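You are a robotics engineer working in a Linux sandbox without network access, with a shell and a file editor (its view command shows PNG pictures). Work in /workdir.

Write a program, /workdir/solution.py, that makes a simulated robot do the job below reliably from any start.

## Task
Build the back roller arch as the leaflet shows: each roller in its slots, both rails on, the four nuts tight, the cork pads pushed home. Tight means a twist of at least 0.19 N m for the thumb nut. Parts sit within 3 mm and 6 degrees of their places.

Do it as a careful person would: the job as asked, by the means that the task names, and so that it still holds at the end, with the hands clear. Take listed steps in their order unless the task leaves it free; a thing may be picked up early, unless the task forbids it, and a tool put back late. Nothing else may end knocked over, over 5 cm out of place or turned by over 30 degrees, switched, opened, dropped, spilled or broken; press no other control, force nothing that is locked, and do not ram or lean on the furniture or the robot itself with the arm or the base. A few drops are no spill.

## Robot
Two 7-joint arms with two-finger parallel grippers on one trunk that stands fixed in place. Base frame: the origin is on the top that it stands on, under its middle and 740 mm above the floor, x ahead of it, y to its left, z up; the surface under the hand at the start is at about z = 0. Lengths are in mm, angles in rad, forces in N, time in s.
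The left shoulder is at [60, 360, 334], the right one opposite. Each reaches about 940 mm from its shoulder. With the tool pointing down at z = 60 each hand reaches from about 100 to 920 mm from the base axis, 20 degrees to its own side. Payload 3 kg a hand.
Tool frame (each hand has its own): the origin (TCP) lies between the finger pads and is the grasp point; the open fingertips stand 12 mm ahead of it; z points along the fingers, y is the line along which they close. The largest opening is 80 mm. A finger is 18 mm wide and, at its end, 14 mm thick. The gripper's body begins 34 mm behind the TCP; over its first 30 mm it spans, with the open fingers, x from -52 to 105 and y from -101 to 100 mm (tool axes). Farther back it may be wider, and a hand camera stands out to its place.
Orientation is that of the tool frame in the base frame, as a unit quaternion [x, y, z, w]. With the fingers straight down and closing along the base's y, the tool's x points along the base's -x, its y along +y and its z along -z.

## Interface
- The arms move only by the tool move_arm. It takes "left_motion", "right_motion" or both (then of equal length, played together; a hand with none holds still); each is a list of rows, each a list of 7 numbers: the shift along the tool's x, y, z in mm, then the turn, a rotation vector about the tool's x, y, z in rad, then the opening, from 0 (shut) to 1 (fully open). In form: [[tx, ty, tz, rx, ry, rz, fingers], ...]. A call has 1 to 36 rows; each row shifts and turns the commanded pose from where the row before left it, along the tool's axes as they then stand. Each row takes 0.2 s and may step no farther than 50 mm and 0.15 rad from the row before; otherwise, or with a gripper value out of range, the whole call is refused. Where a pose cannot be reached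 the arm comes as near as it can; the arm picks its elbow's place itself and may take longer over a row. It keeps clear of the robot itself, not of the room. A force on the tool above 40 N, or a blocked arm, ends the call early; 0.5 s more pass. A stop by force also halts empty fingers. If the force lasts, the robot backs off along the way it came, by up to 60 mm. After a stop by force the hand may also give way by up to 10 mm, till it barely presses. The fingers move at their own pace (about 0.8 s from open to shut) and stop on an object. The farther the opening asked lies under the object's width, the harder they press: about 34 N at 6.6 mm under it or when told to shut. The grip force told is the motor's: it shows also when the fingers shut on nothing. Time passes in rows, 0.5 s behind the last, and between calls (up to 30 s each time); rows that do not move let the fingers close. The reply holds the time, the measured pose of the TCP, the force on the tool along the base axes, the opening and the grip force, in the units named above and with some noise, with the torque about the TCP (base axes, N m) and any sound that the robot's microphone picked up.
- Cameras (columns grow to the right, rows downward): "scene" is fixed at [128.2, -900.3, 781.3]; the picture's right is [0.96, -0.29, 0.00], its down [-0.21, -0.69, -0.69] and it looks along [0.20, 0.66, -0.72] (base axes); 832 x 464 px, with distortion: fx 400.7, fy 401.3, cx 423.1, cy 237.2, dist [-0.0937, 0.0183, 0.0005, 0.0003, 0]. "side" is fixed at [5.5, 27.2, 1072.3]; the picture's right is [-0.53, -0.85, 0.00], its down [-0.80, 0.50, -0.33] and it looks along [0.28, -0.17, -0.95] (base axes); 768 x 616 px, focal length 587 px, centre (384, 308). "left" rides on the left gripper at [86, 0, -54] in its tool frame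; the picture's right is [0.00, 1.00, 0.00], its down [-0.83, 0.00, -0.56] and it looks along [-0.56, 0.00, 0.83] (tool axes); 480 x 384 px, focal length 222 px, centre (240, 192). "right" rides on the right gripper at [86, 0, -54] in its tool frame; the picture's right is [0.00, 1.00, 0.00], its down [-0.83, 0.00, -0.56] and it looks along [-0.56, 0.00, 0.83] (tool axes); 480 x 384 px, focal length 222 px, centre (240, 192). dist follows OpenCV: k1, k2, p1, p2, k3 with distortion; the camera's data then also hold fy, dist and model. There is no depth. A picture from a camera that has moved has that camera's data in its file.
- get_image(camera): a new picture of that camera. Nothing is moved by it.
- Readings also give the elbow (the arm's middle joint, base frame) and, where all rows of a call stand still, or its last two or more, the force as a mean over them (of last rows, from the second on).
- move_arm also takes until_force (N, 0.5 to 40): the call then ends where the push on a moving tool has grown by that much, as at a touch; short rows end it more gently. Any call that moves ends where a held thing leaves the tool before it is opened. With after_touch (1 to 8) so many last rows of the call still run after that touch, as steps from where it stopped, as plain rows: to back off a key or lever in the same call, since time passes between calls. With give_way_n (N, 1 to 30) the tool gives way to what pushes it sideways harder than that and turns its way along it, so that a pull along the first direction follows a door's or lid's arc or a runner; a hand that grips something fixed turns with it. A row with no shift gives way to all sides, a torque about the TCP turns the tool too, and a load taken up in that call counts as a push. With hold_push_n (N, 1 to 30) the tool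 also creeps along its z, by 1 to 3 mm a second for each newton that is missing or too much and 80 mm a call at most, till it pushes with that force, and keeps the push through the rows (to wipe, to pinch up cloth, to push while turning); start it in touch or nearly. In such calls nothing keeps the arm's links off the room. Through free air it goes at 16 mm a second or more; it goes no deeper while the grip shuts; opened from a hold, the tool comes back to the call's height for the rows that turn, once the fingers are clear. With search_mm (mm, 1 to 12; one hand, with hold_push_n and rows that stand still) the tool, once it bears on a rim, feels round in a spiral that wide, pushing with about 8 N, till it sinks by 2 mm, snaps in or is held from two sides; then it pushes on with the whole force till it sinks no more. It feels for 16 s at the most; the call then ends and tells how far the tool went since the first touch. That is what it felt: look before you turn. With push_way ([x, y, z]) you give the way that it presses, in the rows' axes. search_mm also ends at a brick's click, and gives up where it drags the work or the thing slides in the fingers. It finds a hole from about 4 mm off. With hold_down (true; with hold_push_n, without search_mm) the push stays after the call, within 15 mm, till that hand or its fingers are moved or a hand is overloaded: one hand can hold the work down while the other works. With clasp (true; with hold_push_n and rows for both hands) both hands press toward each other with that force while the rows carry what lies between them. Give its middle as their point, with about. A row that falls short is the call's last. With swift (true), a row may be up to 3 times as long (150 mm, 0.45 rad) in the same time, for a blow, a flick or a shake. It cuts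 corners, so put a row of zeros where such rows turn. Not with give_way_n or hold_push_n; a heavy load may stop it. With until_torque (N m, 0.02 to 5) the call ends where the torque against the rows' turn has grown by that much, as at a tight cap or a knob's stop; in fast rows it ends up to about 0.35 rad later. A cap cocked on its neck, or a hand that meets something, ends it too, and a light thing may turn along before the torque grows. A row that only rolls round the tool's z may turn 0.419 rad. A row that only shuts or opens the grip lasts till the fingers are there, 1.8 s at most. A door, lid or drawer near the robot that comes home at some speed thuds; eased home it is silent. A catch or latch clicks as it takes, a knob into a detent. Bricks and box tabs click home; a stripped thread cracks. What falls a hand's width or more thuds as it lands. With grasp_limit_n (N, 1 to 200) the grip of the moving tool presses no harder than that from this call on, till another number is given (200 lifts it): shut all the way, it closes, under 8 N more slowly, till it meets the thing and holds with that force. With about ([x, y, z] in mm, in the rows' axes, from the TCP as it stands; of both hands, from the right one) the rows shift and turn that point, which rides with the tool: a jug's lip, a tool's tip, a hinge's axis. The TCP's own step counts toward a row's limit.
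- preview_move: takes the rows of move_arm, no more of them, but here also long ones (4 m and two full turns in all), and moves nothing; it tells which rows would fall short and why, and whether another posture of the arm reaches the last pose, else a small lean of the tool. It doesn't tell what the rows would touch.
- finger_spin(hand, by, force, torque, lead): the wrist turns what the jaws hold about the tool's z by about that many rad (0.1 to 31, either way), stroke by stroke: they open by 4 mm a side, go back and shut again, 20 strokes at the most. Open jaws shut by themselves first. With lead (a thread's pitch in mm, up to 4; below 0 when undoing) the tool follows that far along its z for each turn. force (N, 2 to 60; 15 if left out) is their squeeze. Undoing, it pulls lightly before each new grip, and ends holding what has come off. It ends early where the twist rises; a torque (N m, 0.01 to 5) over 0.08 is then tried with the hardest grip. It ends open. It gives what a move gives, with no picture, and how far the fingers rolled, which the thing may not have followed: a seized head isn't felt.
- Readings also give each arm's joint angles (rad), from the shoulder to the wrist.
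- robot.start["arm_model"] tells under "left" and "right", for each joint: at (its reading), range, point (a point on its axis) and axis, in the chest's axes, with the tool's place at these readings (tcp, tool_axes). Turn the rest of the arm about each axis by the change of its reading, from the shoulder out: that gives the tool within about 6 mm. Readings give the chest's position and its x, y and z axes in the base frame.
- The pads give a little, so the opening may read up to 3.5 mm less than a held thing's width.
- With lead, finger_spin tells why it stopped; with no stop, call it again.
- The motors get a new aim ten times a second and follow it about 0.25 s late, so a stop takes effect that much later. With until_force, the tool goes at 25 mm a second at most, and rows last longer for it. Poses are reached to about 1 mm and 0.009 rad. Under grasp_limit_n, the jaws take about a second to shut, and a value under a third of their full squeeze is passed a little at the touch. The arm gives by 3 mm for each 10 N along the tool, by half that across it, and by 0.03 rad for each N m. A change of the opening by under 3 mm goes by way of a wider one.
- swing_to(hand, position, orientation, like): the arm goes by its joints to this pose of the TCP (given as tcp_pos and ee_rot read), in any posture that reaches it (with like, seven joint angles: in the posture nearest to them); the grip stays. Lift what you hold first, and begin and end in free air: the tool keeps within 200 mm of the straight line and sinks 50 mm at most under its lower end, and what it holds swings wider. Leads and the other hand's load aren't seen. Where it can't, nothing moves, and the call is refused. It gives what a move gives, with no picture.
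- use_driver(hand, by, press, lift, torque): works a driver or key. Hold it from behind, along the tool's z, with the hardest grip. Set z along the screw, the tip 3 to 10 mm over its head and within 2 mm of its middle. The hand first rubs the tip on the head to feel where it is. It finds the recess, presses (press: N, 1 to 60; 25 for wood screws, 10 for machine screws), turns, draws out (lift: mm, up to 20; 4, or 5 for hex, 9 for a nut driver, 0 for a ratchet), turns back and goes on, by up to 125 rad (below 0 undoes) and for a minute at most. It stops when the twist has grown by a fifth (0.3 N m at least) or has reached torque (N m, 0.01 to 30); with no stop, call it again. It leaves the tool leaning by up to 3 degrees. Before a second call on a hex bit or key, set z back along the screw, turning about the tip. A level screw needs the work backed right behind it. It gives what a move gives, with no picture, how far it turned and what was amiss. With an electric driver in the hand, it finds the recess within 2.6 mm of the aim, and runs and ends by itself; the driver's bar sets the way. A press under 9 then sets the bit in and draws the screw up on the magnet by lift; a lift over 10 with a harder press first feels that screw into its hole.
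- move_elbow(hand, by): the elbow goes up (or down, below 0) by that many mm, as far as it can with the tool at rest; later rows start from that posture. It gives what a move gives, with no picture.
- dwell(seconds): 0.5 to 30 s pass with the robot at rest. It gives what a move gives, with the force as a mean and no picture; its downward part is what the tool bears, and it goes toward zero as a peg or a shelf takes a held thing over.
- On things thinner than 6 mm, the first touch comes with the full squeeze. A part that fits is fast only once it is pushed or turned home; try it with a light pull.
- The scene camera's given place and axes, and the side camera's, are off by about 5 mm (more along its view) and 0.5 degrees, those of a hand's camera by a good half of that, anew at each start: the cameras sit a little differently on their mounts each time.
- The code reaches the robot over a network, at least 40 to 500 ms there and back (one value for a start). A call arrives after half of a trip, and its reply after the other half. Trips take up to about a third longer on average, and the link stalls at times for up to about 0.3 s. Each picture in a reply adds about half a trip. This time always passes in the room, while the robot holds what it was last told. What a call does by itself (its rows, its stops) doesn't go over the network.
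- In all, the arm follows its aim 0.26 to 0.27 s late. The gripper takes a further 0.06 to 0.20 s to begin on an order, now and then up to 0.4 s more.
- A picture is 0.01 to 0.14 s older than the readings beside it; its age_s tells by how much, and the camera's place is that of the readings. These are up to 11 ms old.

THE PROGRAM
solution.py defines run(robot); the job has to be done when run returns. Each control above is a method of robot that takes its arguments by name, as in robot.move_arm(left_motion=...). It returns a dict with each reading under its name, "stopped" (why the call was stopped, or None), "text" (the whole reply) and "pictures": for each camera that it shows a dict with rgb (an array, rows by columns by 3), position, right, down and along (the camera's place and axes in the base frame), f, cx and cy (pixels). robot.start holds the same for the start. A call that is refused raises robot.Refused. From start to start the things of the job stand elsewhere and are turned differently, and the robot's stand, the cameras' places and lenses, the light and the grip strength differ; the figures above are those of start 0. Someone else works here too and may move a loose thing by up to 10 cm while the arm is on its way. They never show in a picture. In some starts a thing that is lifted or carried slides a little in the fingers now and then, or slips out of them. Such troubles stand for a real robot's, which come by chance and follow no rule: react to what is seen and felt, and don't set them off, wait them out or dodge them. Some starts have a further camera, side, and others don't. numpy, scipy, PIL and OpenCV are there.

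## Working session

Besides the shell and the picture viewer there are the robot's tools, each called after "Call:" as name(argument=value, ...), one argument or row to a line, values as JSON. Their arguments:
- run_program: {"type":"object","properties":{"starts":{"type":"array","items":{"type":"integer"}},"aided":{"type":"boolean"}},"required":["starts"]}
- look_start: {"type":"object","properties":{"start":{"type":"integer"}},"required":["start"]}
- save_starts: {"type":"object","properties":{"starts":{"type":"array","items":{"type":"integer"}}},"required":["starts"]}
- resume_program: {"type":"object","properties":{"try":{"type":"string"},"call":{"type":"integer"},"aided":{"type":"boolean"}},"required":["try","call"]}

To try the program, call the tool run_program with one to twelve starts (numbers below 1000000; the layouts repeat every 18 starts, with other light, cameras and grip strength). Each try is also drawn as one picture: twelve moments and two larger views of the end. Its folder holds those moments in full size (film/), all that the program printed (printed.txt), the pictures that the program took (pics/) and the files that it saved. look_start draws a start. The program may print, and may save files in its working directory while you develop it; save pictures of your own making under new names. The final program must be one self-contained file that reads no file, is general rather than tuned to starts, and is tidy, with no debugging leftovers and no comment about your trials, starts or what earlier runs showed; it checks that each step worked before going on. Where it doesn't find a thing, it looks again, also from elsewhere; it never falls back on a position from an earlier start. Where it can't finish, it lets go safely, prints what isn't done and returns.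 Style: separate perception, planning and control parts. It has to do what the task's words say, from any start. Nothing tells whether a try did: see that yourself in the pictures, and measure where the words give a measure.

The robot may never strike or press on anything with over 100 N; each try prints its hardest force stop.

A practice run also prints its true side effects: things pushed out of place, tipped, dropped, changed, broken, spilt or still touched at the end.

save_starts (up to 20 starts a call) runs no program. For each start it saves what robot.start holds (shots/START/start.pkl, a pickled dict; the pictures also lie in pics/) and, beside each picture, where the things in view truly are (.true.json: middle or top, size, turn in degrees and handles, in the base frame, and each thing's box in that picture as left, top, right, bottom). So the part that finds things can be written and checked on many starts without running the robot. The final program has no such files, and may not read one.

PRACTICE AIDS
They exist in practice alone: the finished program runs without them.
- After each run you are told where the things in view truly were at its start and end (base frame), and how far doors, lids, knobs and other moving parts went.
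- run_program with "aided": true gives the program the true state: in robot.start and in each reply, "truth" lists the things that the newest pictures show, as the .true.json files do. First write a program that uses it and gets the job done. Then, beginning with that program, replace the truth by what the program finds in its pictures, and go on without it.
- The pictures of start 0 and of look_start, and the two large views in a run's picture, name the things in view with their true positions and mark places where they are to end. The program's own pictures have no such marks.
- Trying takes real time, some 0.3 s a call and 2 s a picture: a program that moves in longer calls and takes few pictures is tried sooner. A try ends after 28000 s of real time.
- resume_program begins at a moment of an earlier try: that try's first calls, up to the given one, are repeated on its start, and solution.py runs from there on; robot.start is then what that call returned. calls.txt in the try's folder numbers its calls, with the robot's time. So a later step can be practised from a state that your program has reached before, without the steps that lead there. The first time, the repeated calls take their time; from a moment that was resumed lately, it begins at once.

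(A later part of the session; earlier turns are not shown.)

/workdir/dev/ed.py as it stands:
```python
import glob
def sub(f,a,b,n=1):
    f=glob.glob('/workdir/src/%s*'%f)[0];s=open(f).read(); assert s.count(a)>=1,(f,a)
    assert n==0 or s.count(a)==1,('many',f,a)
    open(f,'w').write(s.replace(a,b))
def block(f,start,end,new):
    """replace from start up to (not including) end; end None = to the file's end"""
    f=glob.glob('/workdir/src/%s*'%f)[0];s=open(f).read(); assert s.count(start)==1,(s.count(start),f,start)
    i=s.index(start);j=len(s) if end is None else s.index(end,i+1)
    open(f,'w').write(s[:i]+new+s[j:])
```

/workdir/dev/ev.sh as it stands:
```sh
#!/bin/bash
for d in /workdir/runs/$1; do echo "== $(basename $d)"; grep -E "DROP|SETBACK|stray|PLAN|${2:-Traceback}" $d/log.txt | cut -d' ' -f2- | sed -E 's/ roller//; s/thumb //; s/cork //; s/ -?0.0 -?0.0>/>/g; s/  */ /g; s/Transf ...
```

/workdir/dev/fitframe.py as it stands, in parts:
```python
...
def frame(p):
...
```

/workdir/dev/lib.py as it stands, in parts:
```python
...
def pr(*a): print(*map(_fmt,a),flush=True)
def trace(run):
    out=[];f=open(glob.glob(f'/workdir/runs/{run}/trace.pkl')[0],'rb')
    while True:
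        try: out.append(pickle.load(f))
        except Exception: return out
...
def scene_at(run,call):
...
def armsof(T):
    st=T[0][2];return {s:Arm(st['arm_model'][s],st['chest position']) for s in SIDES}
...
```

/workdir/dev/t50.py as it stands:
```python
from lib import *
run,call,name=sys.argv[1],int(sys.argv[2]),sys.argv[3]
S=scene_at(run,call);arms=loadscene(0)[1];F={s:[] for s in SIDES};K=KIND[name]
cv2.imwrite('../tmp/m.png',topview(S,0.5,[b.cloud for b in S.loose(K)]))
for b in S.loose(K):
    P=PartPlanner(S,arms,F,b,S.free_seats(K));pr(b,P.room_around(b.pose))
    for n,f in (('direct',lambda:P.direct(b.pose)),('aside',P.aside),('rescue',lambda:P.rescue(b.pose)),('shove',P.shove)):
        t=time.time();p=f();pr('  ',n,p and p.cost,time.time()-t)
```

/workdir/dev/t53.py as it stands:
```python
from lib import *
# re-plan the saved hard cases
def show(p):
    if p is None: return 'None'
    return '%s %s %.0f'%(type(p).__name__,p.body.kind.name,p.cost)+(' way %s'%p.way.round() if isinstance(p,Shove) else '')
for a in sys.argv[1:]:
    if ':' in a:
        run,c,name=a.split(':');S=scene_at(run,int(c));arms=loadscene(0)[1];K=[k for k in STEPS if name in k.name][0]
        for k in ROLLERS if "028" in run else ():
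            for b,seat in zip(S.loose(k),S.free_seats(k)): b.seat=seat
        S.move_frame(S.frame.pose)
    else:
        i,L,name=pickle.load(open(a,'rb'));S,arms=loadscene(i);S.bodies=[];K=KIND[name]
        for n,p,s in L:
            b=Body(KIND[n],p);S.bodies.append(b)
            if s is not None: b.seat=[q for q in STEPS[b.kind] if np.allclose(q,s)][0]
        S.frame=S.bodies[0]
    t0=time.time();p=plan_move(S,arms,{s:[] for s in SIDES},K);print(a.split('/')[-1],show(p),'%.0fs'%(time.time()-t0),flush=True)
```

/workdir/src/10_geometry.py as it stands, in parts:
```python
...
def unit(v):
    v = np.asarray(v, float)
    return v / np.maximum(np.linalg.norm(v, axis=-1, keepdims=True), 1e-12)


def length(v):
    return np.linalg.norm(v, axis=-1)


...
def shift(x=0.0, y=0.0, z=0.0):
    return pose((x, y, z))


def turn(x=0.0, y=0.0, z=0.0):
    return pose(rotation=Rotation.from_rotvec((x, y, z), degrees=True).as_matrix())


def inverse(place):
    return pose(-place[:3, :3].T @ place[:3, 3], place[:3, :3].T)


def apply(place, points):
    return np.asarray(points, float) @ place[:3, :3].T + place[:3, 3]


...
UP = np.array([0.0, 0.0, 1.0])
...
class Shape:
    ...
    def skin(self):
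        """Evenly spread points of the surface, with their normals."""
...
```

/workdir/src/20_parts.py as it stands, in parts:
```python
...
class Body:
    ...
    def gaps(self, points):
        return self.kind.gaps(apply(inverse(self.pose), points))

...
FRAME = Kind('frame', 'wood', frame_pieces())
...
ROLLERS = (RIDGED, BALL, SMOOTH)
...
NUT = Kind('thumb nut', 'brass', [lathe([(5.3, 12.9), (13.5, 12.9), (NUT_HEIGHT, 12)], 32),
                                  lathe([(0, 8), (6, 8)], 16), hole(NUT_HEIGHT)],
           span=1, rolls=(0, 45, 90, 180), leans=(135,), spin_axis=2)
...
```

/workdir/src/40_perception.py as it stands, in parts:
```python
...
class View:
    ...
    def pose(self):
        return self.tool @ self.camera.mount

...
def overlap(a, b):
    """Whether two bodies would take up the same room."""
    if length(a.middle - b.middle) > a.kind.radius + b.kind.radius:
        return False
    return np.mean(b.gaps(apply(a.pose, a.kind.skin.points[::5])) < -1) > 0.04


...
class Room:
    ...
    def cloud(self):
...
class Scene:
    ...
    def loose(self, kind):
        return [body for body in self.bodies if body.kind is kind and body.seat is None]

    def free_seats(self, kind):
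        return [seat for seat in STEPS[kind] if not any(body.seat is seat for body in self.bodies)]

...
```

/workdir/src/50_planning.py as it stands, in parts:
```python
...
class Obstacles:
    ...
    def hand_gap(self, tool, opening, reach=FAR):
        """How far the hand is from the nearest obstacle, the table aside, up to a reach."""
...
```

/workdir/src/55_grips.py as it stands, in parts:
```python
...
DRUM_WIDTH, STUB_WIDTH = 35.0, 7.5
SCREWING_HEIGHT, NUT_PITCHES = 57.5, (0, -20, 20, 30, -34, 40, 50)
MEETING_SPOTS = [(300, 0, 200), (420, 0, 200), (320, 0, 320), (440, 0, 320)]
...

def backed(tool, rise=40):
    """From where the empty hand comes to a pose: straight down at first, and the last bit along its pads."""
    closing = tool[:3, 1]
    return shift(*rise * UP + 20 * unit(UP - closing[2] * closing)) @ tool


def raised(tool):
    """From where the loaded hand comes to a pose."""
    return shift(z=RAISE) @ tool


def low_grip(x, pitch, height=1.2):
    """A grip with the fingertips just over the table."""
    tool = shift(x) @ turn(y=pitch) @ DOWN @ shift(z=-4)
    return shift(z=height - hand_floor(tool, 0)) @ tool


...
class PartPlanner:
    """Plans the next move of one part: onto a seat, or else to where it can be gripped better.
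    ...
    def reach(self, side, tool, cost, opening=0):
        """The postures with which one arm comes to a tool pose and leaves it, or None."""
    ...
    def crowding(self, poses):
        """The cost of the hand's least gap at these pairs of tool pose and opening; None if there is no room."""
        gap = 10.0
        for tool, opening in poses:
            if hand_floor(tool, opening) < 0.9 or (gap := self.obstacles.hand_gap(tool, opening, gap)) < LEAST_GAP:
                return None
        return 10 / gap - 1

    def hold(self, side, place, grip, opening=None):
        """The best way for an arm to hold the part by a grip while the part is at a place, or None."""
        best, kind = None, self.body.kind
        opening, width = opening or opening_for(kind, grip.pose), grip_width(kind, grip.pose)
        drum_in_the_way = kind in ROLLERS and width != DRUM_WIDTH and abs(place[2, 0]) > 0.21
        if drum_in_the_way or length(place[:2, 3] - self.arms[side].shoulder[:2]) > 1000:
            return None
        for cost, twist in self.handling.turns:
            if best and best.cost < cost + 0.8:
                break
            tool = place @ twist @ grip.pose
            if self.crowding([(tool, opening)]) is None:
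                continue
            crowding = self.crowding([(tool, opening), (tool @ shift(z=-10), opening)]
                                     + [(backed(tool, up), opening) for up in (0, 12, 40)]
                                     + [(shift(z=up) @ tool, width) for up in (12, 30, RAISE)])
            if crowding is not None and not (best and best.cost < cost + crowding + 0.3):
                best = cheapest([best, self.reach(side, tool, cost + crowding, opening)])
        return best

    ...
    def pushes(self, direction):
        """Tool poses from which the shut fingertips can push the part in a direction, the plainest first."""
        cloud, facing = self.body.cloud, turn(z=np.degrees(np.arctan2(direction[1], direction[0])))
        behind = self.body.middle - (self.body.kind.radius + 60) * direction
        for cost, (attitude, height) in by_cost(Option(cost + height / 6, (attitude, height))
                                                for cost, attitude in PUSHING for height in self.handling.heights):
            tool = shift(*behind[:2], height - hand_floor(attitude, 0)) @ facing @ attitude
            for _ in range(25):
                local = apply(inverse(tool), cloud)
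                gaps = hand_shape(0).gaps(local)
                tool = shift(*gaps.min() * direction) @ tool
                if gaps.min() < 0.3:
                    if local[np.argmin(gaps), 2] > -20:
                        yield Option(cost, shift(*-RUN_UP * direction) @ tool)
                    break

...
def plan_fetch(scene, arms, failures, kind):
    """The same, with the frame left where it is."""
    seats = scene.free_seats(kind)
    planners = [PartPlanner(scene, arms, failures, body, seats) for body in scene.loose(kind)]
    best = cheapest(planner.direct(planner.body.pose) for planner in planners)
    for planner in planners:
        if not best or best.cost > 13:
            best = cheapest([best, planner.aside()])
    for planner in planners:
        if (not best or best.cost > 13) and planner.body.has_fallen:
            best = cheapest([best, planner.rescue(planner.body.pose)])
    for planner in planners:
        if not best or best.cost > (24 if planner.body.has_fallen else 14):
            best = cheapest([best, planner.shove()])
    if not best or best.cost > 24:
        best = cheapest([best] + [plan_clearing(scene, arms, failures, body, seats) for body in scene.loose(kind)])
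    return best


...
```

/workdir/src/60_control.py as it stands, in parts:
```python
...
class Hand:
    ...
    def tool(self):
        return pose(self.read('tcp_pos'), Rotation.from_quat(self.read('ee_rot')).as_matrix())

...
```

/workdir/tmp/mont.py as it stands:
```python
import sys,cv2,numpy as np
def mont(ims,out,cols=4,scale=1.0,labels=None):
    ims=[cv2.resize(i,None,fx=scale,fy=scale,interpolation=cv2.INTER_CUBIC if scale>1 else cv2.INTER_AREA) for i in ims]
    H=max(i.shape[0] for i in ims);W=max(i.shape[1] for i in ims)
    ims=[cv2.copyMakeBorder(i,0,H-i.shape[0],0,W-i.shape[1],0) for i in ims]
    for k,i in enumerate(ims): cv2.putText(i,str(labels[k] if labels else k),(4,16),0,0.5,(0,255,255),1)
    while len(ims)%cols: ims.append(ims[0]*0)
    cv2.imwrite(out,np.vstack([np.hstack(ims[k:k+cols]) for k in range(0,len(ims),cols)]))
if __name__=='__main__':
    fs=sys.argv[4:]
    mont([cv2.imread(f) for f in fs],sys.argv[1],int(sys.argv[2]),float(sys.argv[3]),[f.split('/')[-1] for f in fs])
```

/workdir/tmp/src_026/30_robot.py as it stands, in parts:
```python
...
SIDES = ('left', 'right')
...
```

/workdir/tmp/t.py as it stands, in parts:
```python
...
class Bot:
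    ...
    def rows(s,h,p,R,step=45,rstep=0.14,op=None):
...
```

```bash
cd /workdir/dev && python3 - <<'E'
from lib import *
S=scene_at('030_start118',1124);arms=armsof(trace('030_start118'));F={s:[] for s in SIDES};b=S.loose(NUT)[0];pr(b,arms['right'].low,arms['right'].high)
P=PartPlanner(S,arms,F,b,S.free_seats(NUT))
for pitch,x in ((50,6),(50,9),(55,4),(55,7),(58,5),(-34,-5.7),(-34,-9),(-34,-11)):
    g=low_grip(x,pitch);rows=[]
    for yaw in range(0,360,5):
        t=b.pose@turn(z=yaw)@g;gap=P.obstacles.hand_gap(t,34,10)
        if gap>-3: r=P.reach('right',t,0);rows.append('%d:%.0f/%s'%(yaw,gap,'%.0f'%r.cost if r else '-'))
    line=apply(inverse(g),[(0,0,z) for z in np.arange(5.3,13.6,0.5)]);cover=0.5*np.sum((abs(line[:,0])<9)&(line[:,2]<12))
    pr(pitch,x,g,'cover',cover,*rows)
E
grep -h "PLAN.*nut" ../runs/026_start82/log.txt | cut -c1-170
```

```text
thumb nut<83.4 -474.0 0.0|0.3 -0.0 -0.0> [-2.86 -1.73 -2.86  0.1  -2.86 -0.58 -3.65] [2.86 1.73 2.86 3.04 2.86 3.12 2.08]
50 6 <9.1 0.0 16.0|0.0 50.0 0.0> cover 5.50 15:-1/- 25:-0/- 30:-2/- 35:-3/- 80:-2/- 85:-1/- 90:-1/- 135:-1/- 165:-0/- 170:-1/- 175:-2/- 230:-1/- 245:-2/- 250:-2/- 255:-3/1 260:-3/1 265:-2/1 270:-1/0 275:-1/0 280:-0/0 285:-0/0 290:-1/0 295:-2/0 300:-3/0 305:-2/0 310:-2/0 315:-3/0 330:-0/- 335:-2/-
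50 9 <12.1 0.0 16.0|0.0 50.0 0.0> cover 2.00 15:-2/- 30:-0/- 35:-2/- 40:-3/- 85:-3/- 90:-1/- 95:-1/- 135:-1/- 165:-2/- 225:-2/- 230:-2/- 235:-1/- 240:-1/- 245:-1/- 250:-1/1 255:-1/1 260:0/1 265:1/1 270:1/0 275:2/0 280:3/0 285:3/0 290:2/0 295:1/0 300:0/0 305:-1/0 310:-0/0 315:-0/0 320:-1/1 325:-2/1 330:-2/2 335:-1/-
55 4 <7.3 0.0 19.5|0.0 55.0 0.0> cover 4.50 15:-1/- 30:-1/- 35:-2/- 70:-2/- 75:-0/- 80:-1/- 85:-2/- 135:-1/- 180:-0/- 185:-2/- 230:-2/- 235:-0/- 240:1/- 245:2/- 250:3/- 255:4/1 260:4/1 265:5/1 270:6/0 275:7/0 280:7/0 285:7/0 290:6/0 295:5/0 300:5/0 305:4/0 310:3/0 315:2/0 320:2/0 325:0/0 330:-2/-
55 7 <10.3 0.0 19.5|0.0 55.0 0.0> cover 0.50 15:-2/- 35:-1/- 40:-2/- 75:-2/- 80:-1/- 85:-0/- 90:-1/- 135:-1/- 175:-1/- 180:-2/- 230:-1/- 235:1/- 240:3/- 245:5/- 250:6/- 255:6/1 260:6/1 265:8/1 270:9/0 275:10/0 280:10/0 285:10/0 290:9/0 295:8/0 300:7/0 305:7/0 310:6/0 315:5/0 320:4/0 325:2/0 330:0/0 335:-2/-
58 5 <8.4 0.0 22.9|0.0 58.0 0.0> cover 0.00 15:-2/- 35:-1/- 40:-2/- 55:-2/- 60:-2/- 65:-1/- 70:-1/- 75:-2/- 80:-3/- 135:-1/- 140:-0/- 185:-0/- 235:-2/- 240:-0/- 245:1/- 250:3/- 255:5/1 260:7/1 265:8/1 270:10/0 275:10/0 280:10/0 285:10/0 290:10/0 295:9/0 300:8/0 305:6/0 310:4/0 315:2/0 320:1/0 325:-0/0 330:-2/0
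-34 -5.70 <-7.9 0.0 16.4|0.0 -34.0 0.0> cover 6.00 0:-1/- 55:-2/- 60:-1/- 65:-0/- 70:1/- 75:1/- 80:1/- 85:1/- 90:2/- 95:3/- 100:3/- 105:3/- 110:2/- 115:2/- 120:1/- 125:1/- 130:1/- 135:-0/- 140:-1/- 145:-1/- 190:-3/- 195:-1/- 210:-2/- 255:-2/- 305:-2/- 310:-0/- 315:-0/-
-34 -9 <-11.2 0.0 16.4|0.0 -34.0 0.0> cover 4.00 50:-2/- 55:-1/- 60:1/- 65:2/- 70:1/- 75:2/- 80:3/- 85:3/- 90:4/- 95:5/- 100:5/- 105:5/- 110:4/- 115:4/- 120:3/- 125:2/- 130:2/- 135:2/- 140:1/- 145:-0/- 150:-1/- 195:-1/- 215:-1/- 250:-0/- 255:-3/- 295:-2/- 300:-0/- 310:-2/- 315:-1/- 350:-1/- 355:-2/-
-34 -11 <-13.2 0.0 16.4|0.0 -34.0 0.0> cover 2.00 50:-2/- 55:-2/- 60:2/- 65:2/- 70:2/- 75:3/- 80:4/- 85:4/- 90:5/- 95:6/- 100:6/- 105:6/- 110:5/- 115:5/- 120:4/- 125:3/- 130:2/12 135:3/- 140:2/- 145:1/- 155:-2/- 195:-2/- 220:-1/- 250:-2/- 290:-3/- 295:-0/- 315:-1/- 345:-1/- 350:-2/-
805 #442 PLAN Transfer thumb nut<460.4 -467.9 -0.0|1.2 0.0 0.0> right <460.4 -467.9 13.5|1.2 0.0 0.0> -> [-166.   66.] <393.1 9.2 59.4|75.1 0.0 0.0> 1.48
967 #513 PLAN Transfer thumb nut<417.4 -375.7 0.0|-4.1 0.0 0.0> right <417.4 -375.7 13.5|100.9 -0.0 0.0> -> [-166.  -66.] <260.7 8.9 59.4|120.2 0.0 0.0> 2.36
1000 #531 PLAN Transfer thumb nut<432.2 -377.6 -0.0|-6.3 0.0 -0.0> right <432.2 -377.6 13.5|-6.3 0.0 -0.0> -> [-166.  -66.] <260.7 8.9 59.4|120.2 0.0 0.0> 1.81
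1080 #583 PLAN Transfer thumb nut<258.5 9.5 48.2|120.3 -0.1 -0.1> right None -> [166.  66.] <394.3 -323.4 60.1|-89.8 -0.0 -0.0> 1.79
1141 #624 PLAN Transfer thumb nut<392.0 -322.6 50.0|-89.8 0.0 -0.2> right None -> [166.  66.] <392.5 -322.7 60.1|105.4 0.0 0.0> 4.30
1155 #631 PLAN Transfer thumb nut<395.2 -324.6 64.8|105.0 5.2 0.0> right None -> aside <450.3 61.1 15.9|0.1 -5.2 0.1> 7.03
1216 #669 PLAN Transfer thumb nut<448.2 61.8 -0.0|12.2 -0.0 -0.0> left <448.2 61.8 13.5|12.2 -0.0 -0.0> -> [-166.  -66.] <260.5 8.5 59.4|-89.8 -0.0 -0.0> 1.76
1252 #686 PLAN Transfer thumb nut<616.7 -449.4 -0.0|-1.4 0.0 0.0> right <612.5 -456.1 16.4|58.6 -34.0 0.0> -> aside <356.0 263.2 19.4|60.0 -34.0 0.0> 11.36
1305 #709 PLAN Transfer thumb nut<360.0 270.0 0.0|0.0 0.0 0.0> left <360.0 270.0 13.5|0.0 -0.0 0.0> -> [-166.  -66.] <260.5 8.5 59.4|-89.8 -0.0 -0.0> 1.57
1474 #783 PLAN Transfer thumb nut<83.8 -474.9 0.0|-0.6 -0.0 0.0> right <86.6 -486.0 16.0|-75.6 50.0 0.0> -> aside <480.0 11.4 19.0|90.0 50.0 -0.0> 16.13
1545 #804 PLAN Transfer thumb nut<480.0 0.0 0.0|0.0 0.0 0.0> left <480.0 0.0 13.5|-30.0 -0.0 -0.0> -> [166.  66.] <393.9 -322.4 59.5|-89.9 -0.0 -0.0> 2.22
```

```bash
cd /workdir/dev && python3 - <<'E'
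from ed import *
sub('55',"(0, -20, 20, 30, -34, 40, 50)","(0, -20, 20, 30, -34, 40, 48, 52)")
E
sed -i 's/cv2.imwrite(.\.\.\/tmp\/m.png.,topview(S,0.5,/cv2.imwrite("..\/tmp\/m%s.png"%os.environ.get("N",""),topview(S,0.4,/' t50.py; (N=1 python3 t50.py 030_start108 212 "ball roller"; N=2 python3 t50.py 030_start119 1466 "cork pad") > /tmp/a.txt & N=3 python3 t50.py 030_start109 1115 "thumb nut"; wait; cat /tmp/a.txt;  python3 -c "
import cv2,numpy as np
cv2.imwrite('../tmp/m.png',np.vstack([cv2.imread(f'../tmp/m{i}.png') for i in (1,2,3)]))"; W=150 ./ev.sh "030*109" | grep -A3 -B3 "shove frame"
```

```text
thumb nut<410.9 -436.4 0.0|0.1 -0.0 0.0> 0.06
   direct None 0.82
   aside None 0.94
   rescue None 3.93
   shove None 1.10
thumb nut<410.9 -436.4 0.1|-45.7 -0.0 0.0> 0.05
   direct None 0.79
   aside None 0.96
   rescue None 4.18
   shove None 1.15
ball roller<275.1 -462.0 24.0|-3.4 0.0 0.0> 0.35
   direct 5.67 3.08
   aside 10.96 0.70
   rescue 11.67 0.81
   shove None 0.87
ball roller<330.7 -30.2 31.1|-20.7 21.8 -0.0> 0.40
   direct None 2.12
   aside None 0.05
   rescue None 0.05
   shove None 0.14
cork pad<45.7 57.4 28.8|159.2 0.2 36.8> 1.94
   direct None 0.29
   aside None 0.00
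   rescue None 0.00
   shove None 3.50
#520 stray rail<441 -515 0|87> tilt 0.00 q0.80 s0.1 ERR [0.2 0 0. ] yaw 0.3 tilt 0
#535 stray nut<410 -436 0|-28> tilt 0.00 q0.69 s0.1 ERR [-0.1 0 -0.4] yaw 0.0 tilt 0
#535 PLAN rail<441 -515 0|87> right <440 -537 54|87> -> [ 0. -66.] <414 -203 96|86> 5.59
#572 PLAN shove frame<349 -178 -0|86> right <349 -178 68|176> [70. -4. 0.] 20 7
#592 PLAN nut<591 -461 -0|-1> right <591 -461 13|103> -> [166. 66.] <365 -11 59|86> 1.54
#709 PLAN nut<157 -288 -0|3> left <164 -283 16|-146 -34 0> -> aside <182 -127 19|105 -34 0> 12.89
#733 PLAN nut<180 -120 0|0> left <180 -120 13|0> -> [-166. 66.] <345 -342 59|86> 2.71
```

View /workdir/tmp/m.png

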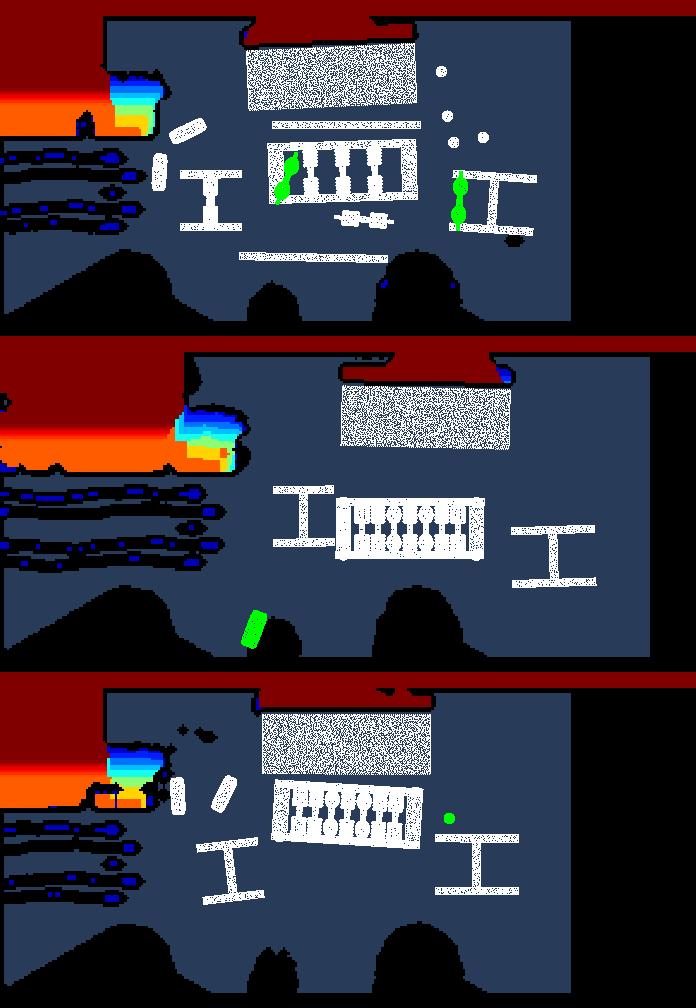

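```bash
cd /workdir/dev && python3 - <<'E'
from ed import *
sub('40','''    if length(a.middle - b.middle) > a.kind.radius + b.kind.radius:
        return False
    return np.mean(b.gaps(apply(a.pose, a.kind.skin.points[::5])) < -1) > 0.04''','''    apart = length(a.middle - b.middle)
    if apart > a.kind.radius + b.kind.radius:
        return False
    return (a.kind is b.kind and apart < 8) or np.mean(b.gaps(apply(a.pose, a.kind.skin.points[::5])) < -1) > 0.04''')
block('55','def backed(','def raised(','''def is_steep(tool):
    return abs(tool[2, 0]) < 0.48


def backed(tool, rise=40):
    """From where the empty hand comes to a pose: straight down, and the last bit along its fingers or its pads."""
    closing = tool[:3, 1]
    return shift(*rise * UP + 20 * (-tool[:3, 2] if is_steep(tool) else unit(UP - closing[2] * closing))) @ tool


''')
sub('55','''        drum_in_the_way = kind in ROLLERS and width != DRUM_WIDTH and abs(place[2, 0]) > 0.21
        if drum_in_the_way or length''','''        between_drums = kind in ROLLERS and width != DRUM_WIDTH
        if length''')
sub('55',"            if self.crowding([(tool, opening)]) is None:","            if (between_drums and not is_steep(tool)) or self.crowding([(tool, opening)]) is None:")
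sub('55','''                    if local[np.argmin(gaps), 2] > -20:
''','''                    touch = np.argmin(gaps)
                    glancing = self.body.kind is NUT and abs(np.cross(cloud[touch] - self.body.middle, direction)[2]) > 3
                    if local[touch, 2] > -20 and not glancing:
''')
sub('55','''    seats = scene.free_seats(kind)
    planners = [PartPlanner(scene, arms, failures, body, seats) for body in scene.loose(kind)]
''','''    seats = scene.free_seats(kind)
    parts = list(filter(scene.lies_on_frame, scene.loose(kind))) or scene.loose(kind)
    planners = [PartPlanner(scene, arms, failures, body, seats) for body in parts]
''')
sub('55',"seats) for body in scene.loose(kind)])\n    return best","seats) for body in parts])\n    return best")
sub('55','''"""The same, with the frame left where it is."""''','''"""The same, with the frame left where it is. A part that has fallen onto the frame comes first."""''')
sub('40','''    def free_seats(self, kind):''','''    def lies_on_frame(self, body):
        return np.all(np.abs(apply(inverse(self.frame.pose), body.middle)[:2]) < FRAME.corners.max(0)[:2])

    def free_seats(self, kind):''')
E
python3 t53.py 030_start108:212:ball 030_start118:1124:nut; for s in 109 112 113 118 119; do W=150 ./ev.sh "030*$s" | grep -B1 "would not\|sit right\|found no way\|not be gripped"; done
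```

```text
030_start108:212:ball Transfer ball roller 17 4s
030_start118:1124:nut Transfer thumb nut 20 4s
#973 PLAN nut<530 -521 0|48> right <530 -521 13|48> -> [-166. -66.] <476 -350 59|-48> 4.01
#979 SETBACK a nut could not be gripped
#268 PLAN smooth<314 261 18|-16> right <314 261 18|-16> -> [120. 0.] <356 -58 38|179 0 16> 4.05
#287 SETBACK a smooth would not go onto its seat
#287 PLAN smooth<356 -60 77|-179 4 16> right None -> [120. 0.] <357 -57 42|177 -4 24> 4.19
#308 SETBACK a smooth does not sit right
#158 PLAN ridged<381 -351 36|-70 21 -0> right <391 -382 27|104 -2 -14> -> aside <506 -540 24|0 20 0> 16.48
#166 SETBACK an arm found no way
--
#412 PLAN rail<220 -179 0|-89> left <217 -157 53|90 -0 -21> -> [ 0. 66.] <396 -178 95|-89 0 -21> 10.34
#437 SETBACK a rail would not go onto its seat
```

```bash
cd /workdir && ls && cat build.sh && cat dev/all.sh && wc -l src/*
```

```text
build.sh
dev
pics
runs
shots
solution.py
src
start0
tmp
#!/bin/bash
# usage: build.sh [final | extra files...]
cd /workdir
if [ "$1" = final ]; then cat src/*.py | grep -v '# dev$' | sed 's/Refused as refusal:/Refused:/' > solution.py
else cat src/*.py "$@" dev/trace.py > solution.py; fi
python3 -m py_compile solution.py && wc -l solution.py; rm -rf __pycache__
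#!/bin/bash
cd /workdir/dev; (python3 $1 0 1 2 3 4 5 6 7 8 > /tmp/a.txt 2>&1 &  python3 $1 9 10 11 12 13 14 15 16 17 > /tmp/b.txt 2>&1; wait); cat /tmp/a.txt /tmp/b.txt
    26 src/00_head.py
   186 src/10_geometry.py
   169 src/20_parts.py
   121 src/30_robot.py
   671 src/40_perception.py
   219 src/50_planning.py
   572 src/55_grips.py
   239 src/60_control.py
   347 src/70_skills.py
   158 src/80_job.py
  2708 total
```

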